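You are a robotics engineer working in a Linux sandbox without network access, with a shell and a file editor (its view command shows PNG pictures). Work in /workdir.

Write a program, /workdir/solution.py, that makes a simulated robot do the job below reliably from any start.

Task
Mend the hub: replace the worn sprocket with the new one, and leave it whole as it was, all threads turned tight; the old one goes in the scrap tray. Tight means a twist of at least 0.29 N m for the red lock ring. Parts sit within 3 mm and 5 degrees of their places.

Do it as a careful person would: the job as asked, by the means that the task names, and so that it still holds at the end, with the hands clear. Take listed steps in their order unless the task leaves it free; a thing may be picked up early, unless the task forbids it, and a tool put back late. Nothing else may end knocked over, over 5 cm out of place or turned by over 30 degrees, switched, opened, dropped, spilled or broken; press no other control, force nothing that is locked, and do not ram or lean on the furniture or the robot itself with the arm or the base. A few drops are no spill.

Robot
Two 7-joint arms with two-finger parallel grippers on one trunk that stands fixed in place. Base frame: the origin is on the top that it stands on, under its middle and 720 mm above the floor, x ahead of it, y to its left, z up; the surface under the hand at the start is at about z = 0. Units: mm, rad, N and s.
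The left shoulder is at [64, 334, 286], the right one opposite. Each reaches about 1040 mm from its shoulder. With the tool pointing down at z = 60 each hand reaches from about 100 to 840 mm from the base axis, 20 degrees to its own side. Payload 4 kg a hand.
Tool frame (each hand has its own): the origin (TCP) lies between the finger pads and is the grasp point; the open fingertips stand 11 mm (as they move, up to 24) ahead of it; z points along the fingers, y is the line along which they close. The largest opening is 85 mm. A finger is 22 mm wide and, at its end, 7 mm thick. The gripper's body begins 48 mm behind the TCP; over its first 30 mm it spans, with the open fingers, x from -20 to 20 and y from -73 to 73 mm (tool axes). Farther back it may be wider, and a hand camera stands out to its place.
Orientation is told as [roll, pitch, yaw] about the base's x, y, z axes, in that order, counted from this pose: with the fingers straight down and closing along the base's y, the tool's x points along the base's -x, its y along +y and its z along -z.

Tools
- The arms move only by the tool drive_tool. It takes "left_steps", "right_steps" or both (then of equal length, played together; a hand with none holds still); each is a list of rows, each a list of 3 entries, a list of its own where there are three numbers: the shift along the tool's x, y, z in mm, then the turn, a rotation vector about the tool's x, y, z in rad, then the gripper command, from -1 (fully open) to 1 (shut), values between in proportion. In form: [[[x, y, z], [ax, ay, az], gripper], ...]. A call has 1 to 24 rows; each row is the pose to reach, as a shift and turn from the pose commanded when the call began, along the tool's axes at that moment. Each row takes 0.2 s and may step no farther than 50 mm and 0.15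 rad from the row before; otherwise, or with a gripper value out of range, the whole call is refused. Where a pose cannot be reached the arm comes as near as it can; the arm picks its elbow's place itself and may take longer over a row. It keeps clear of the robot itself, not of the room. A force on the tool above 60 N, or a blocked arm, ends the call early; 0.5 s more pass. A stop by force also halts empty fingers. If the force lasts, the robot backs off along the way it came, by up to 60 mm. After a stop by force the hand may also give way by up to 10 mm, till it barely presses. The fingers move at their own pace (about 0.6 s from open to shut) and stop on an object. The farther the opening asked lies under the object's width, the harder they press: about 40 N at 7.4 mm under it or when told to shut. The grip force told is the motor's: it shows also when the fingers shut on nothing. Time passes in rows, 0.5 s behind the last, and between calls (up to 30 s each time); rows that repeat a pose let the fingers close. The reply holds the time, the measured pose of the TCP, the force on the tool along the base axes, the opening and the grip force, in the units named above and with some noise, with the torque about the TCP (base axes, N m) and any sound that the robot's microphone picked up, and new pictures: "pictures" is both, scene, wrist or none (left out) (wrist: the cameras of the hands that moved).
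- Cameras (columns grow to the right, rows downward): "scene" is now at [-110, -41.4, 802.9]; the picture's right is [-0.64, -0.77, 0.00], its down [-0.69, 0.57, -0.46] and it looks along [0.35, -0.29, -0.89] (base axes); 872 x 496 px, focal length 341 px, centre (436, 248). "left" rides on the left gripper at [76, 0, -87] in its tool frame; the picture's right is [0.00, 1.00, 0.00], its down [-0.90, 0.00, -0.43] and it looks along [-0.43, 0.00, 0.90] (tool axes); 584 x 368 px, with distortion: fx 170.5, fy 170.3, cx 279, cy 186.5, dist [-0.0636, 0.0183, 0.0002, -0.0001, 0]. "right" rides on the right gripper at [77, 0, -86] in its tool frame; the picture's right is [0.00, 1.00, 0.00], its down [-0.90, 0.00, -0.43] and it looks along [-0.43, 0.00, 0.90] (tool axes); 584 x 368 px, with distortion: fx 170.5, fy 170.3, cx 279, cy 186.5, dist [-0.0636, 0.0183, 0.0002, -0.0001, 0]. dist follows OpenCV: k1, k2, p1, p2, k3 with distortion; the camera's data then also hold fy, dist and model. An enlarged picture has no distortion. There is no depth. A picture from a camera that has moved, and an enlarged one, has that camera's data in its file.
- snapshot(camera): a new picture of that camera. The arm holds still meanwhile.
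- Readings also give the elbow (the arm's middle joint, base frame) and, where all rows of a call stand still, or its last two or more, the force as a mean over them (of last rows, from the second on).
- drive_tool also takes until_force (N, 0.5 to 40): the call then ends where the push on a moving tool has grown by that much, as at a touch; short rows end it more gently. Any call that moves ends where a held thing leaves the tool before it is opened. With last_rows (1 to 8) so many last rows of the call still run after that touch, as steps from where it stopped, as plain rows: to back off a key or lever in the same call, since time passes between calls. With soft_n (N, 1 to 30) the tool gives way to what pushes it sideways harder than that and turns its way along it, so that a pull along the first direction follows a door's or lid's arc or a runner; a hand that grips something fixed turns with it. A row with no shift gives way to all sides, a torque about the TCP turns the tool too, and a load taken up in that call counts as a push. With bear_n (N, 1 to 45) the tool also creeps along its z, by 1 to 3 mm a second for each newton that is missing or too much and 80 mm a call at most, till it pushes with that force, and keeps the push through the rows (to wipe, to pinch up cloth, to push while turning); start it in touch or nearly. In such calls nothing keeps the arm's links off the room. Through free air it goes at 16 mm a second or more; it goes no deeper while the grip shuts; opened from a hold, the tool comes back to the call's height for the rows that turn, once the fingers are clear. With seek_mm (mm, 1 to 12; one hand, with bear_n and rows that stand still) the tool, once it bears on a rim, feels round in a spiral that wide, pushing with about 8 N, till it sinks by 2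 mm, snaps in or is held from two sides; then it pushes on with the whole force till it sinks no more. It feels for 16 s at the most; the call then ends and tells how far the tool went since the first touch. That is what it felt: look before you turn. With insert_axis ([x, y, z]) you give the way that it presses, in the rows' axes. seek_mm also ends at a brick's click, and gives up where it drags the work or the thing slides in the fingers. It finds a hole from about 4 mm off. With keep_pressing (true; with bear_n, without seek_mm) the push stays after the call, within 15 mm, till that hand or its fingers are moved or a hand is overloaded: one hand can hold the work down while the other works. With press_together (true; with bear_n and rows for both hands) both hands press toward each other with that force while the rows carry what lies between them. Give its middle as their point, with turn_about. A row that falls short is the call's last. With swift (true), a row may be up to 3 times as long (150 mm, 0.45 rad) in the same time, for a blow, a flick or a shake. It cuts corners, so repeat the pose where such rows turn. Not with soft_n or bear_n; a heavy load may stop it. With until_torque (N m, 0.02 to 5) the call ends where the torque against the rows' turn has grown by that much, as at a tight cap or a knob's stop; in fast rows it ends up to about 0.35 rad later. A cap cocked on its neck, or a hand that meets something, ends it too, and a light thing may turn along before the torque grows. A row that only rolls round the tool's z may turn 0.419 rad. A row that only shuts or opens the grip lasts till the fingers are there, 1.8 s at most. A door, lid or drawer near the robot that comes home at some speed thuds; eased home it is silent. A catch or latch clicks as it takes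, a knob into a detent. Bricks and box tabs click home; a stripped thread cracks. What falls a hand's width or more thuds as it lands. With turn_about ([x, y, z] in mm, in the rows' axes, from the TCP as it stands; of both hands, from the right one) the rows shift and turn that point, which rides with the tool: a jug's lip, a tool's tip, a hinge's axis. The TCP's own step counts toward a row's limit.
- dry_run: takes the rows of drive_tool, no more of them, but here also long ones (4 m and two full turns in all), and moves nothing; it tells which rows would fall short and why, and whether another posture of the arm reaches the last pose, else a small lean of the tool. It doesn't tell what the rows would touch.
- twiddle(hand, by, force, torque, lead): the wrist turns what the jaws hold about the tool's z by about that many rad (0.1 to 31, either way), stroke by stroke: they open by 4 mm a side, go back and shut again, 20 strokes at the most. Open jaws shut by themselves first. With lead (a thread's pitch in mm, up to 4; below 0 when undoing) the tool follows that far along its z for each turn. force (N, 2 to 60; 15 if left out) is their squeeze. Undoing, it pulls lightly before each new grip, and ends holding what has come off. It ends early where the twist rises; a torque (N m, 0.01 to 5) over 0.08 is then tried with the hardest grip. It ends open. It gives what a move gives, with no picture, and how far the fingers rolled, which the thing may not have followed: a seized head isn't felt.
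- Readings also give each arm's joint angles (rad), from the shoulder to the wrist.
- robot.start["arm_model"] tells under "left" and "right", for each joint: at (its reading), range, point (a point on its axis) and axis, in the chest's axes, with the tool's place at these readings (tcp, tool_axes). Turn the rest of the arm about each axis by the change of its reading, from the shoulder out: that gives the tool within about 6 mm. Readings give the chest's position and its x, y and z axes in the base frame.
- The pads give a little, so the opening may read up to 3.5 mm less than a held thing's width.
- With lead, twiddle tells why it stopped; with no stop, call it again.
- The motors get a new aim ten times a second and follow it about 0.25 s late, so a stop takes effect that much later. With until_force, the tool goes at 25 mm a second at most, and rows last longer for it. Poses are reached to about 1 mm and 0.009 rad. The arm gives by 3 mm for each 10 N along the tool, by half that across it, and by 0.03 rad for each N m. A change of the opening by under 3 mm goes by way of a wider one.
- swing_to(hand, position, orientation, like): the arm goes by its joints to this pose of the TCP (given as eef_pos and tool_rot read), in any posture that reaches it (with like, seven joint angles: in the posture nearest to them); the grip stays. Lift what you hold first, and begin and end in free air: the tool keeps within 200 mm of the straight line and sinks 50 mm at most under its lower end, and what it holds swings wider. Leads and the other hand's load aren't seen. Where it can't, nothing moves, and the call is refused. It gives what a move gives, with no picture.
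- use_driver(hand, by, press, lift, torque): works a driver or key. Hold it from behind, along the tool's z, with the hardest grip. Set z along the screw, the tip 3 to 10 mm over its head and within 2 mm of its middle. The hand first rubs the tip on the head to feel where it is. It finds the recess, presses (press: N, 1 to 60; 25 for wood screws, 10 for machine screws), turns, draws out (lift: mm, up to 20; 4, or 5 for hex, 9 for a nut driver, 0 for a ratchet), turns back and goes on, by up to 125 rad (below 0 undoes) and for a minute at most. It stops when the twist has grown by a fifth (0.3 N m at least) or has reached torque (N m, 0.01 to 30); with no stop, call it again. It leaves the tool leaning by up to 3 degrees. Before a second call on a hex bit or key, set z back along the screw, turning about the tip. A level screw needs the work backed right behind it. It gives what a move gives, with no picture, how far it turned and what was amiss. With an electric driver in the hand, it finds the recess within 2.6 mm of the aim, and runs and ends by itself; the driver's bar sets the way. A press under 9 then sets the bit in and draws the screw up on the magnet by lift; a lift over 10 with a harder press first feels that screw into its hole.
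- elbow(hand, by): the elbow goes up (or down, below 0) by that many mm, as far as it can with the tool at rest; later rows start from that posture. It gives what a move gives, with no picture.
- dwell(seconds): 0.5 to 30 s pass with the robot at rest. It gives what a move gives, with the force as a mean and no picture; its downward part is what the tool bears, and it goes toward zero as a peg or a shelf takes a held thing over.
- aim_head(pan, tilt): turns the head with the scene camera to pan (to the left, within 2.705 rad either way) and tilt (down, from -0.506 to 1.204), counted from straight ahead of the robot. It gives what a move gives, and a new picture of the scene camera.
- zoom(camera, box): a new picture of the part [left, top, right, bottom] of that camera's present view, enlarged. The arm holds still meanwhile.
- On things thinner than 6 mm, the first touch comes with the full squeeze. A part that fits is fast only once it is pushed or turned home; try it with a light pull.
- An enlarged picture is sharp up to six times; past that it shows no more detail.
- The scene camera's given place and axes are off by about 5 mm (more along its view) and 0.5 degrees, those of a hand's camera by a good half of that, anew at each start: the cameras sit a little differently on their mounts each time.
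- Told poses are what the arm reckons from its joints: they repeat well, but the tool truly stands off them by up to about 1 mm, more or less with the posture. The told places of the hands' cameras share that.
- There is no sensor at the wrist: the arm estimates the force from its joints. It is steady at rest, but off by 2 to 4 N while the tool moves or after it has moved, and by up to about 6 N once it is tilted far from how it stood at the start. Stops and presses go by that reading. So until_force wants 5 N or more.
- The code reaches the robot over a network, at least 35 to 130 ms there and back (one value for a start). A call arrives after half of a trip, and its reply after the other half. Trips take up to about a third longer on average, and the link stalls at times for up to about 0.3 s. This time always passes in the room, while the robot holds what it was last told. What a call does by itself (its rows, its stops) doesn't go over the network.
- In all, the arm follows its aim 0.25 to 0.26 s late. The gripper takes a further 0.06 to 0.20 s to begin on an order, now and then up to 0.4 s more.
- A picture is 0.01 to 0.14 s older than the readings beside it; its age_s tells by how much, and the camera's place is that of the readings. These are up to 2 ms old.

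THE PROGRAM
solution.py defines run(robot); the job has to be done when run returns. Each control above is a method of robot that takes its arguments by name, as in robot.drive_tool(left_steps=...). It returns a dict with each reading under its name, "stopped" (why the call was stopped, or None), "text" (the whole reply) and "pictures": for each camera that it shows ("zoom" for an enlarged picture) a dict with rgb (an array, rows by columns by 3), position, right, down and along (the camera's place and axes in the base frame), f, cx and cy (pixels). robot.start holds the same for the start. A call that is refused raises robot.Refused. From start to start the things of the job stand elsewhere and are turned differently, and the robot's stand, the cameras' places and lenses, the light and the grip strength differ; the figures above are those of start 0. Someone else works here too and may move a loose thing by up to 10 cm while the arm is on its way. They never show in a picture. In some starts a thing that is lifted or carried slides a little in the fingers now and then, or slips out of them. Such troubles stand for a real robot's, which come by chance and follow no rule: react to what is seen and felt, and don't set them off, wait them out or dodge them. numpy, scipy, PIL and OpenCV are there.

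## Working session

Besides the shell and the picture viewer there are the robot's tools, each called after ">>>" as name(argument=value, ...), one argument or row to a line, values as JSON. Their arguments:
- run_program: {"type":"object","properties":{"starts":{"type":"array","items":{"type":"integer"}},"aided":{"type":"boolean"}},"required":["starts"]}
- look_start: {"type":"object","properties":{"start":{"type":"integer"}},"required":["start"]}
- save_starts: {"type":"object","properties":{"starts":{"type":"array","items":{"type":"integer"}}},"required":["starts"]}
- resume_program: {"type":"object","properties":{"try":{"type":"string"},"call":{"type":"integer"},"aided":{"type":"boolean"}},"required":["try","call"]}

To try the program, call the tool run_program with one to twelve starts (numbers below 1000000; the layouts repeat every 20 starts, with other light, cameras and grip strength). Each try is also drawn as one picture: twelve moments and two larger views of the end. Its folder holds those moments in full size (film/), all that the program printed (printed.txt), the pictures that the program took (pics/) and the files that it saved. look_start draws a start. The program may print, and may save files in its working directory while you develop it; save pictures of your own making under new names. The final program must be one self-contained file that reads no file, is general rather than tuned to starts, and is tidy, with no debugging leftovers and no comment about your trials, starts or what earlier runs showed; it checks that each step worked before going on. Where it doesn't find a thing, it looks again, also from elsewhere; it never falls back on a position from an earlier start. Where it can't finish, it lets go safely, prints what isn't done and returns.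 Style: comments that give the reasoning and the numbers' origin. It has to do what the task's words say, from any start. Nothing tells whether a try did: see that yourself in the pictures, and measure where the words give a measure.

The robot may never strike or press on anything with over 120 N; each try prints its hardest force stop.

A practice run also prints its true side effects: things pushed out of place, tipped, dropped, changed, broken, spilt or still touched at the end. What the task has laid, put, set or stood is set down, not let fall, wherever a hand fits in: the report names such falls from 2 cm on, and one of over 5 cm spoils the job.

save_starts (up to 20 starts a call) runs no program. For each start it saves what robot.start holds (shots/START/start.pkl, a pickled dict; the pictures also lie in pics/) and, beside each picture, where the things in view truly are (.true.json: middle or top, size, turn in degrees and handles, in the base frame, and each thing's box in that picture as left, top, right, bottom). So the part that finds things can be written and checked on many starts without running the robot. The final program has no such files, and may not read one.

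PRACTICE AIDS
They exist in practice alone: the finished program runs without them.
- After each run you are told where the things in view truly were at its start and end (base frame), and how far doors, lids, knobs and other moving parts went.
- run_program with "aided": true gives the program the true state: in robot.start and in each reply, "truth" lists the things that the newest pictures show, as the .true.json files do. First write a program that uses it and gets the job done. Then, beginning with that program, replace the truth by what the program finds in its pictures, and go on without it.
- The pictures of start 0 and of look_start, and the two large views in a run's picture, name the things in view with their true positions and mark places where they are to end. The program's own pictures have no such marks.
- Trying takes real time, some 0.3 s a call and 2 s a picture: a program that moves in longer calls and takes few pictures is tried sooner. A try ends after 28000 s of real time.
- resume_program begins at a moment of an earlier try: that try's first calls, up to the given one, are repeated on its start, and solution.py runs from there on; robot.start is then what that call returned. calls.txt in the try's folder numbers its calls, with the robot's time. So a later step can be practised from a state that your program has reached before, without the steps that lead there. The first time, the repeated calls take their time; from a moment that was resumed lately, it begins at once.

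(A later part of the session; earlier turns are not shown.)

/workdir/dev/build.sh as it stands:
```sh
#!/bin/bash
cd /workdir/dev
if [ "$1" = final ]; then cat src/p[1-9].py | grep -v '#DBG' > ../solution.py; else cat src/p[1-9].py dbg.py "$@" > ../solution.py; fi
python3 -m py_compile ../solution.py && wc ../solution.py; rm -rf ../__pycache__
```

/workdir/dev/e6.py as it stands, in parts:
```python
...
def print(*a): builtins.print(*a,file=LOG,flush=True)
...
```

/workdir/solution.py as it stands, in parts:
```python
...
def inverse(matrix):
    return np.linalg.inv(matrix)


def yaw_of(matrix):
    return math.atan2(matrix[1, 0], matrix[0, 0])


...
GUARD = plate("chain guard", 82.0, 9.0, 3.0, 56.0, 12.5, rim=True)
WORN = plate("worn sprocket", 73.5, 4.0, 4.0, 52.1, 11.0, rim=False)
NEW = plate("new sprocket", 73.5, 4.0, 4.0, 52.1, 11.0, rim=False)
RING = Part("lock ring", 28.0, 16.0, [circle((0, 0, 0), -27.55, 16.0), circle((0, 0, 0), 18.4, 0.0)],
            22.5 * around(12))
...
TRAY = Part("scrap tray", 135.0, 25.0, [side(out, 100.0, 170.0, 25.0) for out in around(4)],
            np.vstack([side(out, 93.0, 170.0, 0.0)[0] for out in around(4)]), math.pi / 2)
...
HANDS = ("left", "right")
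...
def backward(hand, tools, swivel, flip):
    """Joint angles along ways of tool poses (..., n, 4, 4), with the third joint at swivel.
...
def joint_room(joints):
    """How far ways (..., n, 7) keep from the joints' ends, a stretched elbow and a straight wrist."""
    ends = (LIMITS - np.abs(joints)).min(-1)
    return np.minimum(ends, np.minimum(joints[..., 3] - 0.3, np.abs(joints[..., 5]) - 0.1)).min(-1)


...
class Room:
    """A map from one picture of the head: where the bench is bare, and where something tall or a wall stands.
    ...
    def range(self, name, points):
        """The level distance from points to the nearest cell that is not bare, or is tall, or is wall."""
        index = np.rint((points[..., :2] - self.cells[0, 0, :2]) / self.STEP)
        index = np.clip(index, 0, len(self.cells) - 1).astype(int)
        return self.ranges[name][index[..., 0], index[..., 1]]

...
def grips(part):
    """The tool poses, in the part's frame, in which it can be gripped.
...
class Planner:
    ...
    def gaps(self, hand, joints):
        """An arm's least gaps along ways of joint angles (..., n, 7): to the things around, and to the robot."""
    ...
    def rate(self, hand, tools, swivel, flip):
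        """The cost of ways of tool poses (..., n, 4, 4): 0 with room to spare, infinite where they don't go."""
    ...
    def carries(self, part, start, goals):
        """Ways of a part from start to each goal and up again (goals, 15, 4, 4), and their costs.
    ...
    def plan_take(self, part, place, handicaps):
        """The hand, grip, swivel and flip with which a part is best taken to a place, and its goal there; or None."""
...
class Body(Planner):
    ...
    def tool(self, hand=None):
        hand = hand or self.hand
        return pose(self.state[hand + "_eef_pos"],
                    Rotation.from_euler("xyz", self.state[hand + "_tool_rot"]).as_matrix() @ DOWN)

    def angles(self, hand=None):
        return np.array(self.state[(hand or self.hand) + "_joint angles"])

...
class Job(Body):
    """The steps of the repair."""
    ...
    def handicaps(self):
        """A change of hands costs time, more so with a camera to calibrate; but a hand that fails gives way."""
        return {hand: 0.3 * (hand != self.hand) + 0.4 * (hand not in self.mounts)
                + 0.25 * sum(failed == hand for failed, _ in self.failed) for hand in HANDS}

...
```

```bash
cd /workdir; ls runs/038_start425; grep -v '^  fit' runs/038_start425/log.txt | grep -E 'STEP|TROUBLE|take|way|REFUSED' | head -60; cat dev/t14.py | head -60; cat dev/dbg.py
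```

```text
calls.txt
film
film.png
log.txt
pics
printed.txt
solution.py
state_01_take_ring_bench.pkl
state_02_take_guard_bench.pkl
state_03_take_worn_tray.pkl
state_04_take_worn_tray.pkl
state_05_take_worn_tray.pkl
state_06_take_worn_tray.pkl
state_07_take_new_hub.pkl
state_08_take_guard_hub.pkl
state_09_take_guard_hub.pkl
state_10_take_ring_hub.pkl
state_11_noway_hub.pkl
state_12_take_ring_hub.pkl
state_13_take_ring_hub.pkl
state_14_noway_hub.pkl
state_15_take_ring_hub.pkl
state_16_noway_hub.pkl
STEP find the parts
STEP bring the lock ring to the bench
way bench [245.6 -60.5  16. ] yaw -120.0 tilt [0. 0.] 3.7123288245316752
STEP bring the chain guard to the bench
take chain guard left [309.7 365.2  84.9] yaw -135.1 tilt [-20.3 -20.2] -0.5 1
way bench [605.6 619.5   9. ] yaw 120.0 tilt [0. 0.] 1.2907062838636925
STEP bring the worn sprocket to the tray
take worn sprocket right [269.8 325.9  76.9] yaw 44.9 tilt [20.3 20.2] -1.0 1
way tray [145.8 162.6   8. ] yaw 80.0 tilt [0. 0.] 0.5406858404752747
TROUBLE stopped in row 9 (right hand): the held thing left the tool; the commanded pose is now the measured one
take worn sprocket right [269.6 325.8  76.9] yaw 44.7 tilt [20.4 20.1] -1.0 1
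way tray [145.8 162.6   8. ] yaw 80.0 tilt [0. 0.] 1.0317939433078003
TROUBLE the worn sprocket does not come free
take worn sprocket right [269.8 325.5  76.9] yaw 44.8 tilt [20.3 20.2] -1.0 1
way tray [145.8 162.6   8. ] yaw 80.0 tilt [0. 0.] 1.6208581343689163
TROUBLE the worn sprocket does not come free
way bench [ 125.6 -160.5    4. ] yaw -140.0 tilt [0. 0.] 8.192581078393474
take worn sprocket right [269.7 325.6  76.9] yaw 44.6 tilt [20.4 20.1] -1.0 1
way tray [145.8 162.6   8. ] yaw 80.0 tilt [0. 0.] 2.3759242006078343
STEP bring the new sprocket to the hub
take new sprocket left [378.5 573.5  37.9] yaw -96.9 tilt [ -3.4 -28.4] -0.5 1
way hub [289.2 345.2  62. ] yaw -15.1 tilt [0. 0.] 0.1017936025868198
STEP bring the chain guard to the hub
take chain guard left [592.2 645.7  22.9] yaw -60.2 tilt [ 14.2 -24.9] -0.5 1
way hub [289.2 345.2  71. ] yaw 44.9 tilt [0. 0.] 0.19667833979260807
TROUBLE stopped in row 9 (left hand): the held thing left the tool; the commanded pose is now the measured one
take chain guard left [590.6 651.5  22.9] yaw -59.8 tilt [ 14.4 -24.8] -0.5 1
way hub [289.2 345.2  71. ] yaw 44.9 tilt [0. 0.] 0.7976273827678063
STEP screw the lock ring on tight
take lock ring right [244.6 -60.3  25. ] yaw 60.0 tilt [0. 0.] -0.5 1
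TROUBLE the lock ring cannot be brought to the hub in this grip
way bench [285.6 -20.5  16. ] yaw -100.0 tilt [0. 0.] 2.656889901293246
take lock ring right [285.  -19.7  25. ] yaw 110.0 tilt [0. 0.] -0.5 1
TROUBLE the fingers came down on top of the lock ring
take lock ring right [209.7 -42.3  25. ] yaw -70.0 tilt [0. 0.] 0.5 1
TROUBLE the lock ring cannot be brought to the hub in this grip
way bench [285.6 -20.5  16. ] yaw -100.0 tilt [0. 0.] 2.0147242534321506
take lock ring right [280.2 -23.8  25. ] yaw 180.0 tilt [0. 0.] -0.5 1
TROUBLE the lock ring cannot be brought to the hub in this grip
way bench [285.6 -20.5  16. ] yaw -20.0 tilt [0. 0.] 2.020010586820231
from t9 import *
def sim(P,part,place,hc,state):
    t0=time.time()
    plan=P.plan_take(part,place,hc)
    if not plan: return 'FAIL '+part.name,None
    hand,grip,sw,fl,goal=plan
    q0=backward(hand,hover(P.at[part]@grip)[None],sw,fl)[0]
    r=P.route(hand,state.get(hand,P.joints[hand]),q0,[])[0]
    g,gc=P.goals(part,place); w,wc=P.carries(part,P.at[part],g); c=P.rate(hand,w@grip,sw,fl); k=np.argmin(c+gc+wc)
    q=backward(hand,w[k]@grip,sw,fl); state.clear(); state[hand]=q[-2]
    o='%s %s %.1f%s r%s j%.2f c%d,%d'%(part.name[:2],hand[0].upper(),sw,'+-'[fl<0],'%d%d%d'%(r[0],r[1],r[2]//100),joint_room(q),*P.gaps(hand,q))+(' @%d(%d,%d)k%.1f'%(apart(g[k],P.hub),*g[k][:2,3],P.risk(part,g[k][:3,3])) if place=='bench' else '')
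    if time.time()-t0>2: o+=' T%d'%(time.time()-t0)
    P.at[part]=g[k]; return o,hand
for i in map(int,sys.argv[1:]) if sys.argv[1:] else range(20,40):
    P=setup(20+i%20)
    if i>=100:
        st=pickle.load(open(f'../shots/{i}/start.pkl','rb'))
        for h in HANDS:
            out=(np.array(st[h+'_eef_pos'])-SHOULDER[h])*[1,1,0]; j=st[h+'_joint angles']
            P.joints[h]=backward(h,pose(SHOULDER[h]*[1,1,0]+260*out/np.linalg.norm(out)+480*UP,DOWN)[None],j[2]*0.7,1)[0]
    t=S(20+i%20)['state']
    hc={h:0 for h in HANDS}; st={}
    o=P.options(np.array([rolled(P.at[RING]@g,np.linspace(0,-STROKE,9)) for g in grips(RING)]),hc)
    out=['%s %.2f'%(o[0][1][0],o[0][0]) if o else 'NOSTROKE']; hc={h:0.7*(h!=o[0][1]) for h in HANDS}
    P.turner=o[0][1]; P.kept=P.plan_take(GUARD,'bench',hc)[-1]
    for part,place in((RING,'bench'),(GUARD,'bench'),(WORN,'tray'),(NEW,'hub'),(GUARD,'hub'),(RING,'hub')):
        t,hand=sim(P,part,place,hc,st); out.append(t); hc={h:0.3*(h!=hand) for h in HANDS}
    print(i,P.hub[:2,3].round(),' | '.join(out),flush=True)


LOG = open('log.txt', 'w')
np.set_printoptions(precision=2, suppress=True, linewidth=200)
def log(*a): print(*a, file=LOG, flush=True)
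def show(at): return '%s yaw %.1f tilt %s' % (at[:3, 3].round(1), math.degrees(yaw_of(at)), np.degrees(at[:2, 2]).round(1))
def trace(self, control, arguments, reply):
    self.count = getattr(self, 'count', 0) + 1
    h, s = self.hand or 'left', self.state
    if control in ('drive_tool', 'swing_to'):
        log('   #%d %.1f' % (self.count, s['time']), control[:5], len(arguments.get(h + '_steps', [])), h[0], s[h + '_eef_pos'], s[h + '_tool_rot'], 'F', s[h + '_force'],
            'Tz', s[h + '_wrist_torque'][2], 'w', s[h + '_gripper_width'], s[h + '_gripper_force'], np.round(s[h + '_joint angles'], 2) if control == 'swing_to' or len(arguments.get(h + '_steps', [])) > 8 else '',
            (reply.get('stopped') or '')[:90], [x for x in reply['text'].split('\n') if 'sound' in x or 'micro' in x or 'hear' in x] or '')
    elif control == 'dry_run' and 'short' in reply['text']: log('   #%d dry' % self.count, reply['text'][:200])
    elif control in ('zoom', 'snapshot', 'aim_head'): log('   #%d' % self.count, control, arguments.get('camera'))
def truth(self, part, found):
    for t in self.state.get('truth') or []:
        if part.name in t['name'] and 'centre' in t:
            return 'ERR %s yaw %.1f true tilt %s' % ((apply(found, np.array([0, 0, -part.height / 2])) - t['centre']).round(1), math.degrees(wrap(yaw_of(found) - math.radians(t['yaw']), part.period)) if part.period else 0, t['tilt'])
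    return ''
_trace = trace
def trace(self, control, arguments, reply):
    _trace(self, control, arguments, reply)
    if self.state['time'] > LIMIT: raise RuntimeError('watchdog')
LIMIT = 1500
```

```bash
cd /workdir/dev; ./build.sh >/dev/null; cp ../solution.py /tmp/dbgsol.py; ./build.sh final; cat > t31.py <<'E'
import sys, pickle, re
src=''.join(open(f'/workdir/dev/src/p{i}.py').read() for i in range(1,7))
exec('\n'.join(l for l in src.split('\n') if '#DBG' not in l))
np.set_printoptions(precision=2, suppress=True, linewidth=200)
PARTS={p.name:p for p in (GUARD,WORN,NEW,RING,TRAY)}
def load(f):
    d=pickle.load(open(f,'rb')); P=Job.__new__(Job); P.__dict__.update(d)
    P.at={PARTS[k]:v for k,v in d['at'].items()}
    P.room=Room.__new__(Room); P.room.__dict__.update(d['room']); return P
def show(at): return '%s yaw %.1f' % (at[:3, 3].round(1), math.degrees(yaw_of(at)))
if __name__=='__main__':
    P=load('/workdir/runs/038_start425/state_10_take_ring_hub.pkl')
    print(P.hand,P.turner,P.joints,{p.name:show(a) for p,a in P.at.items()})
    pl=P.plan_take(RING,'hub',P.handicaps()); print(pl and (pl[0],show(pl[1]),pl[2:4],show(pl[4])))
    goals,gc=P.goals(RING,'hub'); ways,wc=P.carries(RING,P.at[RING],goals); print(wc)
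    for hand in HANDS:
      for sw in P.SWIVELS:
        for fl in (1,-1):
          c=np.array([P.rate(hand,ways@g,sw,fl) for g in grips(RING)])
          if np.isfinite(c).any(): print(hand,sw,fl,np.isfinite(c).sum(),c.min())
    P=load('/workdir/runs/038_start425/state_11_noway_hub.pkl'); P.load=RING
    print(P.angles(), show(P.tool()))
    goals,gc=P.goals(RING,'hub'); ways,wc=P.carries(RING,P.at[RING],goals); tools=ways@inverse(P.held)
    for sw in (1,.5,0,-.25,-.5,-.75,-1,-1.25):
        j=backward(P.hand,tools[:,2:],sw,1); print(sw,joint_room(j).max().round(2),[g.max().round() for g in P.gaps(P.hand,j)],P.rate(P.hand,tools[:,2:],sw,1).min())
E
python3 t31.py
```

```text
 1382  9728 73692 ../solution.py
left right {'left': array([-0.21, -0.12,  0.35,  1.41,  0.04,  1.85, -2.57]), 'right': array([ 0.89, -0.1 , -0.02,  1.4 , -0.  ,  1.84,  2.23])} {'chain guard': '[288.8 347.4  71. ] yaw 44.8', 'worn sprocket': '[148.6 159.4   8. ] yaw 80.0', 'lock ring': '[244.6 -60.3  16. ] yaw -120.0', 'new sprocket': '[289.  346.8  62. ] yaw -15.0', 'scrap tray': '[148.  158.2  25. ] yaw 45.2'}
None
[0.49 0.52 0.42 0.36 0.26 0.18 0.1  0.1  0.18 0.26 0.34 0.42]
left 0.0 1 6 3.3990297542150842
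left 0.5 1 2 3.8566167127704483
left -0.5 1 9 2.7025903882743076
left 1.0 1 3 3.8245383466651086
left -1.0 1 12 2.451590518410436
[ 0.78  0.61 -0.25  2.25  0.45  0.33 -0.36] [244.4 -59.6  24.9] yaw 60.0
1 -0.3 [np.float64(7.0), np.float64(13.0)] inf
0.5 -0.3 [np.float64(7.0), np.float64(14.0)] inf
0 -0.3 [np.float64(7.0), np.float64(14.0)] inf
-0.25 -0.3 [np.float64(7.0), np.float64(14.0)] inf
-0.5 -0.3 [np.float64(7.0), np.float64(14.0)] inf
-0.75 -0.3 [np.float64(7.0), np.float64(14.0)] inf
-1 -0.3 [np.float64(7.0), np.float64(14.0)] inf
-1.25 -0.3 [np.float64(7.0), np.float64(14.0)] inf
```

```bash
cd /workdir; for d in runs/038_*; do echo "== $d: $(grep -m1 calibrate $d/log.txt | cut -c1-16) $(tail -2 $d/printed.txt | tr '\n' ' ' | cut -c1-100)"; grep -E 'STEP|TROUBLE|^take|^way' $d/log.txt | grep -v 'STEP find' | sed -e 's/tilt.*\] / /' -e 's/; the commanded.*//' | cut -c1-110 | awk '/STEP/{next} {print "    " $0}' | head -30; done 2>&1 | head -190; cat dev/t9.py
```

```text
== runs/038_start425: calibrate right                                     ^^^^^^^^^^^^^^^^^^^^^^^^^^^^^^ RuntimeError: watchdog 
    way bench [245.6 -60.5  16. ] yaw -120.0  3.7123288245316752
    take chain guard left [309.7 365.2  84.9] yaw -135.1  -0.5 1
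    way bench [605.6 619.5   9. ] yaw 120.0  1.2907062838636925
    take worn sprocket right [269.8 325.9  76.9] yaw 44.9  -1.0 1
    way tray [145.8 162.6   8. ] yaw 80.0  0.5406858404752747
    TROUBLE stopped in row 9 (right hand): the held thing left the tool
    take worn sprocket right [269.6 325.8  76.9] yaw 44.7  -1.0 1
    way tray [145.8 162.6   8. ] yaw 80.0  1.0317939433078003
    TROUBLE the worn sprocket does not come free
    take worn sprocket right [269.8 325.5  76.9] yaw 44.8  -1.0 1
    way tray [145.8 162.6   8. ] yaw 80.0  1.6208581343689163
    TROUBLE the worn sprocket does not come free
    way bench [ 125.6 -160.5    4. ] yaw -140.0  8.192581078393474
    take worn sprocket right [269.7 325.6  76.9] yaw 44.6  -1.0 1
    way tray [145.8 162.6   8. ] yaw 80.0  2.3759242006078343
    take new sprocket left [378.5 573.5  37.9] yaw -96.9  -0.5 1
    way hub [289.2 345.2  62. ] yaw -15.1  0.1017936025868198
    take chain guard left [592.2 645.7  22.9] yaw -60.2  -0.5 1
    way hub [289.2 345.2  71. ] yaw 44.9  0.19667833979260807
    TROUBLE stopped in row 9 (left hand): the held thing left the tool
    take chain guard left [590.6 651.5  22.9] yaw -59.8  -0.5 1
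    way hub [289.2 345.2  71. ] yaw 44.9  0.7976273827678063
    take lock ring right [244.6 -60.3  25. ] yaw 60.0  -0.5 1
    TROUBLE the lock ring cannot be brought to the hub in this grip
    way bench [285.6 -20.5  16. ] yaw -100.0  2.656889901293246
    take lock ring right [285.  -19.7  25. ] yaw 110.0  -0.5 1
    TROUBLE the fingers came down on top of the lock ring
    take lock ring right [209.7 -42.3  25. ] yaw -70.0  0.5 1
    TROUBLE the lock ring cannot be brought to the hub in this grip
    way bench [285.6 -20.5  16. ] yaw -100.0  2.0147242534321506
== runs/038_start445: calibrate left [ The hub is mended; its lock ring bore a twist of 0.71 N m. time 565 
    way bench [463.7 719.   16. ] yaw 0.0  1.4243277239001246
    take chain guard left [310.  365.3  84.9] yaw -135.4  -0.5 1
    way bench [603.7 619.    9. ] yaw 120.0  1.3364616788631893
    TROUBLE stopped in row 8 (left hand): the held thing left the tool
    take chain guard left [281.9 372.9  84.9] yaw -75.4  0.0 1
    way bench [603.7 619.    9. ] yaw 60.0  1.3372430199521557
    take worn sprocket right [269.8 325.9  76.9] yaw 44.7  -1.0 1
    way tray [147.8 158.9   8. ] yaw 80.0  0.5319715614566185
    take new sprocket left [374.8 572.   37.9] yaw -96.1  -0.5 1
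    way hub [289.3 345.1  62. ] yaw -15.3  0.10106644672567681
    take chain guard left [590.2 643.9  22.9] yaw -59.8  0.0 1
    TROUBLE the chain guard has been moved
    take chain guard left [671.2 604.1  22.9] yaw -60.2  0.0 1
    TROUBLE the chain guard cannot be brought to the hub in this grip
    way bench [603.7 799.    9. ] yaw 100.0  1.7355575845180873
    take chain guard left [575.5 810.2  22.9] yaw -19.9  0.0 1
    way hub [289.3 345.1  71. ] yaw 44.7  0.7177963470261085
    take lock ring left [462.8 718.3  25. ] yaw 30.0  0.0 1
    way hub [289.3 345.1  93. ] yaw 14.7  0.7840163805502913
== runs/038_start465: calibrate left [ The hub is mended; its lock ring bore a twist of 0.77 N m. time 482 
    way bench [435.5 722.3  16. ] yaw 0.0  1.4813668301709462
    take chain guard left [310.  366.5  84.9] yaw -135.0  -0.5 1
    way bench [595.5 622.3   9. ] yaw 120.0  1.237083585008307
    take worn sprocket right [270.5 326.8  76.9] yaw 45.0  -1.0 1
    way tray [144.8 162.4   8. ] yaw 80.0  0.5885442934249386
    TROUBLE the worn sprocket does not come free
    way bench [ 195.5 -117.7    4. ] yaw -60.0  3.779117790146329
    take worn sprocket right [271.3 328.3  76.9] yaw 44.9  -1.0 1
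    way tray [144.8 162.4   8. ] yaw 80.0  1.0901772904208382
    take new sprocket left [379.3 572.4  37.9] yaw -97.1  -0.5 1
    way hub [289.8 346.2  62. ] yaw -15.0  0.10110806231388027
    take chain guard left [581.2 647.8  22.9] yaw -60.2  -0.5 1
    way hub [289.8 346.2  71. ] yaw 45.0  0.19583483989548975
    take lock ring left [436.4 721.9  25. ] yaw 180.0  0.0 1
    TROUBLE the lock ring has been moved
    take lock ring left [411.3 675.1  25. ] yaw -180.0  0.0 1
    way hub [289.8 346.2  93. ] yaw -15.0  0.7698861017989803
== runs/038_start485: calibrate right                                     ^^^^^^^^^^^^^^^^^^^^^^^^^^^^^^ RuntimeError: watchdog 
    way bench [257.4 -60.   16. ] yaw -140.0  3.2788310172978496
    take chain guard left [311.3 365.5  84.9] yaw -135.1  -0.5 1
    way bench [597.4 620.    9. ] yaw 120.0  1.2765710990981405
    take worn sprocket right [270.9 325.   76.9] yaw 45.0  -1.0 1
    way tray [149.4 158.2   8. ] yaw 80.0  0.5867141279420608
    TROUBLE stopped in row 9 (right hand): the held thing left the tool
    take worn sprocket right [271.1 325.2  76.9] yaw 45.3  -1.0 1
    way tray [149.4 158.2   8. ] yaw 80.0  1.1053727994735603
    TROUBLE the arm falls short of a pose
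    take new sprocket left [375.7 571.6  37.9] yaw -96.1  -0.5 1
    way hub [290.3 344.4  62. ] yaw -15.0  0.10121544337331607
    take chain guard left [582.3 646.   22.9] yaw -59.8  -0.5 1
    way hub [290.3 344.4  71. ] yaw 45.0  0.19691974859006775
    take lock ring right [255.6 -61.   25. ] yaw 100.0  -0.5 1
    TROUBLE the lock ring cannot be brought to the hub in this grip
    way bench [297.4 -20.   16. ] yaw -140.0  1.558380119754651
    take lock ring right [297.3 -19.1  25. ] yaw -80.0  0.0 1
    TROUBLE the lock ring cannot be brought to the hub in this grip
    way bench [297.4 -20.   16. ] yaw -60.0  1.7700547845966565
    take lock ring right [298.5 -19.1  25. ] yaw -30.0  0.0 1
    TROUBLE the lock ring cannot be brought to the hub in this grip
    way bench [297.4 -20.   16. ] yaw -60.0  2.155556527559983
    take lock ring right [300.7 -20.6  25. ] yaw 180.0  0.0 1
    TROUBLE the lock ring cannot be brought to the hub in this grip
    way bench [297.4 -20.   16. ] yaw -20.0  1.6140392692032313
    take lock ring right [298.  -19.2  25. ] yaw -50.0  0.0 1
    TROUBLE the lock ring cannot be brought to the hub in this grip
    way bench [297.4 -20.   16. ] yaw 20.0  1.6584904365130138
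    take lock ring right [297.  -19.7  25. ] yaw -10.0  0.0 1
    TROUBLE the lock ring cannot be brought to the hub in this grip
== runs/038_start505: calibrate left [ The hub is mended; its lock ring bore a twist of 0.71 N m. time 488 
    way bench [459.4 719.6  16. ] yaw 0.0  1.4147436341752613
    take chain guard left [311.2 366.8  84.9] yaw -135.0  -0.5 1
    way bench [599.4 619.6   9. ] yaw 120.0  1.282118517176764
    take worn sprocket right [271.5 327.6  76.9] yaw 45.0  -1.0 1
    way tray [149.1 161.9   8. ] yaw 80.0  0.5482298933626187
    TROUBLE the worn sprocket does not come free
    way bench [ 199.4 -120.4    4. ] yaw -60.0  3.6485584158310225
    take worn sprocket right [269.6 327.3  76.9] yaw 44.8  -1.0 1
    way tray [149.1 161.9   8. ] yaw 80.0  1.00725635464868
    TROUBLE the worn sprocket does not come free
    take worn sprocket right [269.3 326.9  76.9] yaw 44.8  -1.0 1
    way tray [149.1 161.9   8. ] yaw 80.0  1.5799417554428508
    take new sprocket left [377.6 574.   37.9] yaw -96.3  -0.5 1
    way hub [290.8 347.   62. ] yaw -15.0  0.10156783137637033
    take chain guard left [585.5 643.8  22.9] yaw -60.3  -0.5 1
    way hub [290.8 347.   71. ] yaw 45.0  0.19572122071645628
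    take lock ring left [460.4 719.7  25. ] yaw -0.0  0.0 1
    way hub [290.8 347.   93. ] yaw 15.0  0.7375805645454659
== runs/038_start525: calibrate left [ The hub is mended; its lock ring bore a twist of 0.66 N m. time 458 
    way bench [487.6 705.9  16. ] yaw 0.0  1.3862750243974438
    take chain guard left [310.1 367.5  84.9] yaw -134.9  -0.5 1
    way bench [647.6 685.9   9. ] yaw 140.0  1.480656613606231
    take worn sprocket right [270.3 327.8  76.9] yaw 45.1  -1.0 1
    way tray [147.1 162.6   8. ] yaw 80.0  0.5476532162704996
    take new sprocket left [374.9 574.1  37.9] yaw -96.2  -0.5 1
    way hub [289.6 347.1  62. ] yaw -14.9  0.10104899117016565
    way hub [289.6 347.1  62. ] yaw -14.9  0.006193008560639578
    take chain guard left [624.2 705.4  22.9] yaw -39.8  -0.5 1
    way hub [289.6 347.1  71. ] yaw 45.1  0.24897687074134403
    take lock ring left [487.1 706.8  25. ] yaw -180.0  0.0 1
    way hub [289.6 347.1  93. ] yaw -14.9  0.7574356968039768
== runs/038_start545: calibrate left [ The hub is mended; its lock ring bore a twist of 0.75 N m. time 487 
    way bench [446.  744.8  16. ] yaw 0.0  1.4539216475570047
    take chain guard left [312.4 365.8  84.9] yaw -134.9  -0.5 1
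    way bench [586.  644.8   9. ] yaw 120.0  1.2466189575135296
    take worn sprocket right [272.2 325.7  76.9] yaw 45.1  -1.0 1
    way tray [151.7 160.1   8. ] yaw 80.0  0.5404192594749307
    take new sprocket left [375.5 569.   37.9] yaw -96.2  -0.5 1
    way hub [291.6 345.1  62. ] yaw -14.9  0.10111687313443686
    take chain guard left [573.5 669.3  22.9] yaw -60.4  -0.5 1
    TROUBLE the chain guard has been moved
    take chain guard left [598.9 675.7  22.9] yaw -0.4  0.0 1
    way hub [291.6 345.1  71. ] yaw 45.1  0.7577799266471824
    way hub [291.6 345.1  71. ] yaw 45.1  0.46544605932736527
    take lock ring left [444.7 745.   25. ] yaw 180.0  0.0 1
    way hub [291.6 345.1  93. ] yaw -14.9  0.7383455154101762
== runs/038_start565: calibrate left [ The hub is mended; its lock ring bore a twist of 0.71 N m. time 491 
    way bench [448.8 743.5  16. ] yaw 0.0  1.4651932582328118
    take chain guard left [308.8 368.   84.9] yaw -134.8  -0.5 1
    way bench [588.8 643.5   9. ] yaw 120.0  1.2499495852274503
    take worn sprocket right [269.4 327.9  76.9] yaw 45.2  -1.0 1
    way tray [145.9 158.7   8. ] yaw 80.0  0.6338435596739804
    TROUBLE stopped in row 9 (right hand): the held thing left the tool
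    take worn sprocket right [270.8 325.3  76.9] yaw 45.1  -1.0 1
    way tray [145.9 158.7   8. ] yaw 80.0  1.110691782597553
    take new sprocket left [376.7 577.7  37.9] yaw -96.4  -0.5 1
    way hub [288.7 347.3  62. ] yaw -14.8  0.10145224823401779
    take chain guard left [573.7 669.5  22.9] yaw -59.9  -0.5 1
    TROUBLE the chain guard has been moved
    take chain guard left [485.5 632.1  22.9] yaw -59.8  -0.5 1
    way hub [288.7 347.3  71. ] yaw 45.2  0.1961243209864766
    take lock ring left [447.5 743.8  25. ] yaw 180.0  0.0 1
    way hub [288.7 347.3  93. ] yaw -14.8  0.7634862222807032
== runs/038_start585: calibrate left [ The hub is mended; its lock ring bore a twist of 0.68 N m. time 458 
    way bench [476.3 724.5  16. ] yaw 0.0  1.4221350133549042
    take chain guard left [310.3 368.   84.9] yaw -134.7  -0.5 1
    way bench [616.3 624.5   9. ] yaw 120.0  1.3542289610377556
    take worn sprocket right [271.2 328.   76.9] yaw 45.3  -1.0 1
    way tray [147.6 162.6   8. ] yaw 80.0  0.5556168207068144
    take new sprocket left [378.8 576.8  37.9] yaw -96.4  -0.5 1
    way hub [290.5 347.5  62. ] yaw -14.7  0.10100415269461224
    take chain guard left [602.9 650.   22.9] yaw -60.1  -0.5 1
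    way hub [290.5 347.5  71. ] yaw 45.3  0.2048155894801975
    way hub [290.5 347.5  71. ] yaw 45.3  0.00013282578699298496
    take lock ring left [476.8 724.3  25. ] yaw 180.0  0.0 1
    way hub [290.5 347.5  93. ] yaw -14.7  0.7414956738715642
== runs/038_start605: calibrate left [ The hub is mended; its lock ring bore a twist of 0.68 N m. time 596 
    way bench [479.2 712.7  16. ] yaw 0.0  1.426649880565356
    TROUBLE stopped in row 9 (left hand): the held thing left the tool
    take lock ring left [316.4 402.8  94.2] yaw -179.8  0.0 1
    way bench [479.2 712.7  16. ] yaw 0.0  1.1519400563956177
    take chain guard left [309.5 366.2  84.9] yaw -134.8  -0.5 1
    way bench [639.2 652.7   9. ] yaw 140.0  1.4606750043214405
    take worn sprocket right [270.3 326.4  76.9] yaw 45.2  -1.0 1
    way tray [146.  160.2   8. ] yaw 80.0  0.5670336913575748
    TROUBLE stopped in row 9 (right hand): the held thing left the tool
    take worn sprocket right [271.  327.5  76.9] yaw 45.2  -1.0 1
    way tray [146.  160.2   8. ] yaw 80.0  1.1151483585330944
    take new sprocket left [376.6 574.1  37.9] yaw -96.3  -0.5 1
from t2 import *
import sys
def setup(i):
    s=S(i); st=s['state']; v=View(s['survey']['pictures']['scene'])
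    H=search(v,GUARD,[level((450,0),71)],650,2.5)[0]; N=search(v,NEW,[level((450,0),23)],650,2.5)[0]
    r=v.reds(); Y=search(v,TRAY,[level((450,0),25)],650,4)[0]; Y,q=fit(v,TRAY,Y,SLIDE,8)
    P=Planner(); P.hub=H; P.at={GUARD:H,WORN:raised(H,-9),RING:raised(H,16),NEW:N,TRAY:Y}; P.joints={h:np.array(st[h+'_joint angles']) for h in HANDS}
    known=np.vstack([arm_balls(h,P.joints[h]) for h in HANDS]+[MAST_BALLS,*COLUMN_BALLS.values(),[*H[:2,3],40,100],[*N[:2,3],15,80],[*Y[:2,3],12,130]])
    P.room=Room(v,H,known); return P
def sim(P,part,place,hc):
    t0=time.time()
    try: hand,grip,sw,fl=P.plan_take(part,place,hc)
    except Trouble as e: return 'FAIL '+part.name,None
    g,gc=P.goals(part,place); w,wc=P.carries(part,P.at[part],g); r=P.rate(hand,w@grip,sw,fl); k=np.argmin(r+gc+wc)
    q=backward(hand,w[k]@grip,sw,fl); d=lambda T:round(math.degrees(math.atan2(T[1,2],T[0,2])))
    o='%s %s%s %.1f%s j%.2f c%d'%(part.name[:2],hand[0].upper(),'' if part is RING else '%d>%d'%(d(P.at[part]@grip),d(g[k]@grip)),sw,'+-'[fl<0],joint_room(q),P.clearance(hand,q))+(' @%d'%apart(g[k],P.hub) if place=='bench' else '')
    if time.time()-t0>2: o+=' T%d'%(time.time()-t0)
    P.at[part]=g[k]; return o,hand
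if __name__=='__main__':
  assert np.allclose(grips(GUARD)[0][:3,2],[.7071,0,-.7071],atol=1e-3) and grips(GUARD)[0][2,0]>0
  for i in range(20,40):
    P=setup(i); hc={h:0 for h in HANDS}
    o=P.options(np.array([rolled(P.at[RING]@g,np.linspace(0,-STROKE,9)) for g in grips(RING)]),hc)
    out=['stroke %s %.2f'%(o[0][1][0],o[0][0]) if o else 'NOSTROKE']
    for part,place in((RING,'bench'),(GUARD,'bench'),(WORN,'tray'),(NEW,'hub'),(GUARD,'hub'),(RING,'hub')):
        t,hand=sim(P,part,place,hc); out.append(t); hc={h:0.3*(h!=hand) for h in HANDS}
    print(i,' | '.join(out),flush=True)
```

```bash
cd /workdir/dev; cat t30.py | head -50; grep -n -A14 'take worn' ../runs/038_start645/log.txt | head -60 | cut -c1-220
```

```text
import re,glob,sys,numpy as np
from scipy.spatial.transform import Rotation
DOWN=np.diag([-1.,1,-1])
def parse(l):
    m=re.match(r'   #\d+ \S+ drive (\d+) (\w) \[([^\]]*)\] \[([^\]]*)\] F \[([^\]]*)\].* w (\S+) (\S+)',l)
    f=lambda s:np.array(s.split(','),float)
    return f(m[3]),Rotation.from_euler('xyz',f(m[4])).as_matrix()@DOWN,f(m[5]),float(m[7]),m[2]
rows={}
for f in sorted(sum([glob.glob('/workdir/runs/%s_*/log.txt'%n) for n in sys.argv[1:]],[])):
    L=open(f).read().split('\n')
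    for i,l in enumerate(L):
        if l.startswith('width') and 'ring' not in l and i+2<len(L) and L[i+1].startswith('way'):
            part=' '.join(l.split()[1:3])
            try: p0,R,F0,_,h=parse(L[i-2]); p1,_,F1,g,_=parse(L[i-1])
            except Exception: continue
            far=R[:,2]*[1,1,0]; far/=np.linalg.norm(far); side=np.cross([0,0,1],far)
            nxt=L[i+2]; t=ts=np.nan
            for k in range(i+2,min(i+7,len(L))):
                mm=re.match(r'load .* tilt \[([^\]]*)\]',L[k])
                if mm: v=np.array(mm[1].split(),float); t=v@far[:2]; ts=v@side[:2]; break
            if 'left the tool' in nxt or 'force on the tool' in nxt: t=20
            rows.setdefault((part,'hub' if p1[2]>65 else 'low'),[]).append([(p1-p0)@far,(p1-p0)@side,(p1-p0)[2],(F1-F0)@far,(F1-F0)@side,g,t,ts])
np.set_printoptions(precision=2,suppress=True,linewidth=200)
for k,v in sorted(rows.items()):
    v=np.array(v); print(k,len(v)); print('  mean',np.nanmean(v,0),'\n  sd  ',np.nanstd(v,0))
    if k==('worn sprocket','hub'):
        for name,m in (('ok',np.abs(v[:,6])<2),('mid',(np.abs(v[:,6])>=2)&(v[:,6]<20)),('lost',v[:,6]==20)):
            print('   ',name,m.sum(),np.nanmean(v[m],0),np.nanstd(v[m],0))
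        print(np.sort(v[:,6]).round(0))
132:take worn sprocket right [271.6 327.2  76.9] yaw 45.0 tilt [20.2 20.3] -1.0 1
133-travel [274.62 466.   479.51] (0, True, 160.0) [-0.02 -0.13  0.44  1.41  0.06  1.84 -2.67]
134-   #85 157.5 drive 2 l [621.3, 708.8, 160.0] [0.003, 0.531, 2.443] F [-2.5, -1.2, 1.1] Tz 0.15 w 83.2 0.0   
135-   #86 170.7 swing 0 l [274.7, 465.7, 479.2] [0.001, -0.003, -0.005] F [-0.5, 1.1, -0.1] Tz -0.12 w 83.2 0.1 [-0.1  -0.14  0.37  1.43  0.05  1.84 -2.65]  
136-   #87 171.5 drive 1 l [274.8, 466.0, 480.0] [0.002, -0.003, 0.004] F [-0.3, 0.3, -0.5] Tz -0.14 w 83.2 0.2   
137-travel [245.03 300.57 460.  ] (0, True, 460.0) [ 1.43  0.68  0.    1.47 -2.61 -0.63  2.65]
138-   #88 175.4 swing 0 r [212.0, 277.8, 732.5] [1.388, -0.033, 0.094] F [0.0, -2.5, -2.9] Tz -0.19 w 85.2 0.0 [ 0.95  0.12 -0.1   1.17 -0.94  0.76  2.53]  
139-   #89 179.3 swing 0 r [394.5, 329.5, 816.5] [1.782, 0.742, -0.508] F [-0.4, 0.1, -3.3] Tz -0.21 w 85.2 0.0 [ 1.16  0.34 -0.12  0.95 -1.85 -0.35  2.78]  
140-   #90 183.2 swing 0 r [244.9, 300.6, 459.8] [0.286, 0.452, -1.766] F [0.8, 0.7, -0.3] Tz -0.05 w 85.2 0.1 [ 1.4   0.56 -0.07  0.74 -2.78 -1.42  3.02]  
141-   #91 185.4 drive 8 r [243.3, 299.7, 174.4] [0.274, 0.445, -1.772] F [1.0, 0.9, -1.1] Tz 0.02 w 85.2 0.1   
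142-   #92 zoom right
143-  fit worn sprocket [291.1 350.5  53.5] yaw 45.1 tilt [ 0.4 -0.2] share 0.79 rival 0.30
144-measure right worn sprocket [291.1 350.5  53.5] yaw 45.1 tilt [ 0.4 -0.2] 
145-   #93 zoom right
146-   #94 188.0 drive 5 r [243.3, 300.2, 175.0] [-0.517, 0.042, 2.438] F [0.4, -0.5, 0.0] Tz -0.01 w 85.2 0.1   
--
185:take worn sprocket right [269.  327.   76.9] yaw 45.0 tilt [20.3 20.3] -1.0 1
186-travel [268.99 327.05 160.  ] (0, True, 160.0) [ 0.91  0.96 -1.    1.36  1.36  1.1  -1.39]
187-   #119 237.2 swing 0 r [268.6, 327.2, 160.0] [0.002, 0.52, -2.356] F [0.1, 0.0, -0.8] Tz -0.07 w 79.2 0.1 [ 0.94  0.96 -0.93  1.34  1.32  1.06 -1.37]  
188-   #120 238.0 drive 1 r [270.0, 326.5, 159.9] [-0.002, 0.529, -2.358] F [0.4, 0.7, -1.6] Tz -0.07 w 79.2 0.0   
189-   #121 239.0 drive 2 r [269.5, 326.5, 159.8] [-0.002, 0.529, -2.358] F [0.6, 0.4, -1.8] Tz -0.07 w 79.2 0.1   
190-   #122 zoom right
191-  fit worn sprocket [288.4 346.5  62.8] yaw 45.0 tilt [-0.9  0.3] share 0.84 rival 0.32
192-measure right worn sprocket [288.5 346.6  62. ] yaw 45.0 tilt [0. 0.] 
193-   #123 240.2 drive 2 r [268.8, 327.0, 107.0] [-0.002, 0.529, -2.356] F [0.9, 0.8, -1.8] Tz -0.12 w 79.2 0.1   
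194-   #124 zoom right
195-  fit worn sprocket [288.2 345.5  61.9] yaw 45.1 tilt [ 0.2 -0.1] share 0.82 rival 0.34
196-measure right worn sprocket [288.2 345.5  62. ] yaw 45.1 tilt [0. 0.] 
197-   #125 241.3 drive 2 r [268.7, 326.2, 83.6] [-0.002, 0.529, -2.356] F [0.4, -0.3, -1.2] Tz -0.05 w 79.2 0.1   
198-   #126 242.5 drive 3 r [269.4, 326.5, 76.6] [-0.002, 0.527, -2.358] F [1.7, -0.5, -1.0] Tz 0.06 w 79.2 0.1   
199-   #127 244.4 drive 2 r [271.2, 328.1, 79.0] [0.002, 0.532, -2.355] F [2.9, 2.3, 0.5] Tz 0.02 w 68.0 28.7   
--
213:take worn sprocket right [268.9 327.3  76.9] yaw 44.8 tilt [20.3 20.2] -1.0 1
214-travel [268.89 327.33 160.  ] (0, True, 160.0) [ 0.91  0.96 -1.    1.36  1.36  1.1  -1.39]
215-   #136 258.5 swing 0 r [269.1, 326.8, 159.5] [0.003, 0.529, -2.358] F [1.3, 0.3, -0.4] Tz 0.02 w 79.2 0.0 [ 0.94  0.96 -0.93  1.34  1.33  1.06 -1.39]  
216-   #137 259.3 drive 1 r [268.6, 328.0, 160.4] [-0.003, 0.517, -2.361] F [1.6, -0.2, -0.2] Tz 0.08 w 79.2 0.0   
217-   #138 260.2 drive 2 r [268.6, 327.9, 160.4] [-0.003, 0.518, -2.361] F [1.9, -0.1, -0.3] Tz 0.11 w 79.2 0.1   
218-   #139 zoom right
219-  fit worn sprocket [288.3 346.6  62.8] yaw 44.8 tilt [-1.4  0.3] share 0.84 rival 0.33
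220-measure right worn sprocket [288.3 346.7  62. ] yaw 44.8 tilt [0. 0.] 
221-   #140 261.6 drive 2 r [268.0, 328.2, 107.4] [-0.002, 0.518, -2.361] F [1.1, 0.0, -0.5] Tz -0.03 w 79.2 0.0   
222-   #141 zoom right
223-  fit worn sprocket [288.6 346.2  61.5] yaw 44.8 tilt [-0.1  0.1] share 0.79 rival 0.34
224-measure right worn sprocket [288.6 346.2  62. ] yaw 44.8 tilt [0. 0.] 
225-   #142 262.7 drive 2 r [268.3, 327.1, 84.8] [-0.002, 0.518, -2.361] F [1.0, -1.5, -1.0] Tz 0.06 w 79.2 0.0   
226-   #143 263.8 drive 2 r [268.0, 326.9, 76.6] [-0.002, 0.517, -2.36] F [1.1, -0.6, 0.3] Tz 0.03 w 79.2 0.0   
227-   #144 265.2 drive 2 r [270.5, 327.7, 80.2] [-0.005, 0.52, -2.363] F [3.1, -2.1, 2.5] Tz 0.16 w 68.0 28.7   
--
246:take worn sprocket right [271.9 327.   76.9] yaw 45.3 tilt [20.1 20.4] -1.0 1
247-travel [271.94 327.04 360.  ] (0, True, 360.0) [ 0.9   0.96 -1.    1.36  1.36  1.09 -1.38]
248-   #156 295.6 swing 0 r [271.8, 327.1, 359.9] [-0.003, 0.52, -2.355] F [1.4, 0.6, -1.3] Tz 0.01 w 79.2 0.0 [ 1.02  0.75 -0.91  0.94  0.99  1.35 -0.96]  
249-   #157 297.2 drive 5 r [272.8, 327.4, 159.5] [0.005, 0.531, -2.342] F [0.7, -0.7, -0.5] Tz -0.09 w 79.2 0.2   
250-   #158 298.2 drive 2 r [273.0, 327.3, 160.0] [0.005, 0.529, -2.342] F [0.4, -0.6, -1.3] Tz -0.11 w 79.2 0.0   
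251-   #159 zoom right
252-  fit worn sprocket [288.5 346.6  62.8] yaw 45.1 tilt [-1.1  0.3] share 0.88 rival 0.35
253-measure right worn sprocket [288.5 346.6  62. ] yaw 45.1 tilt [0. 0.] 
254-   #160 299.4 drive 2 r [269.9, 327.8, 107.5] [0.005, 0.527, -2.353] F [0.7, 0.0, 0.1] Tz -0.06 w 79.2 0.1   
255-   #161 zoom right
256-  fit worn sprocket [288.1 346.5  62.8] yaw 45.1 tilt [ 0.1 -0.1] share 0.78 rival 0.31
257-measure right worn sprocket [288.1 346.6  62. ] yaw 45.1 tilt [0. 0.] 
```

```bash
cd /workdir; ls runs | cut -d_ -f1 | uniq -c | tail -22 | tr '\n' ' '; echo; for n in 030 031 032 033 034 035 038; do echo $n $(ls runs/${n}_*/log.txt 2>/dev/null | wc -l); done; grep -n -B22 -A12 -m1 'width worn' runs/038_start645/log.txt | cut -c1-200
```

```text
      1 016      12 019      12 020       1 021       1 022       1 023      12 024      12 025      12 026       1 027       1 028      12 029      12 030      12 031      12 032      12 033       8 034      12 035      12 036      12 037      12 038       1 039 
030 12
031 12
032 12
033 0
034 8
035 12
038 12
150-  fit worn sprocket [290.7 350.9  53.4] yaw 45.1 tilt [ 0.2 -0.2] share 0.80 rival 0.32
151-  fit worn sprocket [294.4 351.1  54.2] yaw 44.8 tilt [-0.3  0. ] share 0.79 rival 0.37
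152-  fit worn sprocket [292.3 348.   52.8] yaw 45.1 tilt [0.1 0.3] share 0.74 rival 0.28
153-calibrate right [ 1.98  4.02 -8.61 -0.24 -0.03  0.17] [288.9 346.6  62. ] yaw 44.9 tilt [0. 0.] 
154-travel [269.55 327.24 360.  ] (1, True, 360.0) [ 0.91  0.96 -1.    1.36  1.36  1.1  -1.39]
155-   #98 192.9 drive 5 r [244.2, 299.6, 359.9] [0.185, -0.483, 0.409] F [0.6, 0.7, -0.1] Tz -0.07 w 85.2 0.0   
156-   #99 197.1 swing 0 r [384.4, 351.1, 697.2] [-1.573, -0.248, 2.599] F [0.4, -0.2, -3.4] Tz -0.32 w 85.2 0.0 [ 1.31  0.32  0.18  1.22 -1.94 -0.12  0.07]  
157-   #100 201.0 swing 0 r [204.5, 262.1, 661.4] [0.435, 1.243, -0.951] F [0.0, -1.5, -1.2] Tz -0.24 w 85.2 0.1 [ 1.13  0.11  0.16  1.31 -1.05  0.87  1.23]  
158-   #101 204.8 swing 0 r [226.8, -131.0, 480.0] [0.005, -0.002, -0.003] F [-0.2, 0.3, 0.9] Tz 0.05 w 85.2 0.1 [ 0.82 -0.1  -0.04  1.4  -0.01  1.84  2.28]  
159-   #102 214.9 swing 0 r [269.8, 327.2, 359.8] [0.0, 0.525, -2.354] F [0.5, -0.2, -1.9] Tz 0.04 w 85.2 0.0 [ 1.02  0.76 -0.92  0.94  1.01  1.36 -0.97]  
160-   #103 216.5 drive 5 r [268.7, 326.6, 160.1] [0.003, 0.527, -2.356] F [0.7, 0.7, -2.1] Tz -0.05 w 85.2 0.1   
161-   #104 217.7 drive 2 r [268.8, 326.4, 160.1] [-0.007, 0.523, -2.361] F [-0.1, 0.7, -1.4] Tz -0.11 w 79.2 0.0   
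162-   #105 zoom right
163-  fit worn sprocket [288.4 346.9  62.9] yaw 45.0 tilt [-1.4  0.4] share 0.85 rival 0.33
164-measure right worn sprocket [288.4 346.9  62. ] yaw 45.0 tilt [0. 0.] 
165-   #106 218.9 drive 2 r [268.5, 327.9, 107.0] [-0.002, 0.522, -2.361] F [1.9, 0.8, -1.1] Tz -0.06 w 79.2 0.1   
166-   #107 zoom right
167-  fit worn sprocket [288.2 346.6  62.5] yaw 45.0 tilt [ 0.2 -0.2] share 0.79 rival 0.34
168-measure right worn sprocket [288.2 346.6  62. ] yaw 45.0 tilt [0. 0.] 
169-   #108 220.0 drive 2 r [268.6, 327.0, 84.2] [-0.001, 0.522, -2.36] F [0.8, 0.8, -1.4] Tz 0.0 w 79.2 0.0   
170-   #109 221.2 drive 3 r [267.9, 327.4, 76.8] [-0.004, 0.522, -2.361] F [1.3, 0.3, -0.5] Tz 0.02 w 79.2 0.0   
171-   #110 223.1 drive 2 r [270.7, 328.0, 79.6] [0.0, 0.525, -2.361] F [3.0, 2.1, 1.4] Tz 0.05 w 68.0 28.6   
172:width worn sprocket 68.0
173-way tray [147.  158.9   8. ] yaw 80.0 tilt [0. 0.] 0.5560493704058104
174-   #112 225.7 drive 9 r [268.9, 328.8, 120.3] [0.002, 0.527, -2.358] F [0.2, -0.5, -1.7] Tz -0.06 w 0.0 21.5 [ 1.02  0.95 -0.74  1.38  1.27  0.9  -1.42] stopped in row 9 (right hand): the held thi
175-TROUBLE stopped in row 9 (right hand): the held thing left the tool; the commanded pose is now the measured one
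176-   #113 227.3 drive 2 r [269.1, 329.2, 120.3] [0.0, 0.527, -2.358] F [0.5, 0.1, -0.2] Tz -0.02 w 79.2 0.1   
177-   #114 229.5 drive 4 r [268.9, 328.7, 160.8] [0.0, 0.529, -2.358] F [0.7, -0.2, -1.6] Tz 0.03 w 79.2 0.0   
178-   #115 230.2 drive 1 r [268.7, 328.6, 159.9] [0.0, 0.527, -2.358] F [0.9, -0.4, -1.4] Tz 0.07 w 79.2 0.0   
179-   #116 zoom right
180-  fit worn sprocket [287.4 350.   93.8] yaw 46.3 tilt [7.1 5.3] share 0.21 rival 0.31
181-   #117 snapshot right
182-   #118 zoom right
183-  fit worn sprocket [288.3 346.4  62.4] yaw 45.0 tilt [-0.7 -0.1] share 0.84 rival 0.33
184-measure right worn sprocket [288.3 346.4  62. ] yaw 45.0 tilt [0. 0.] 
```

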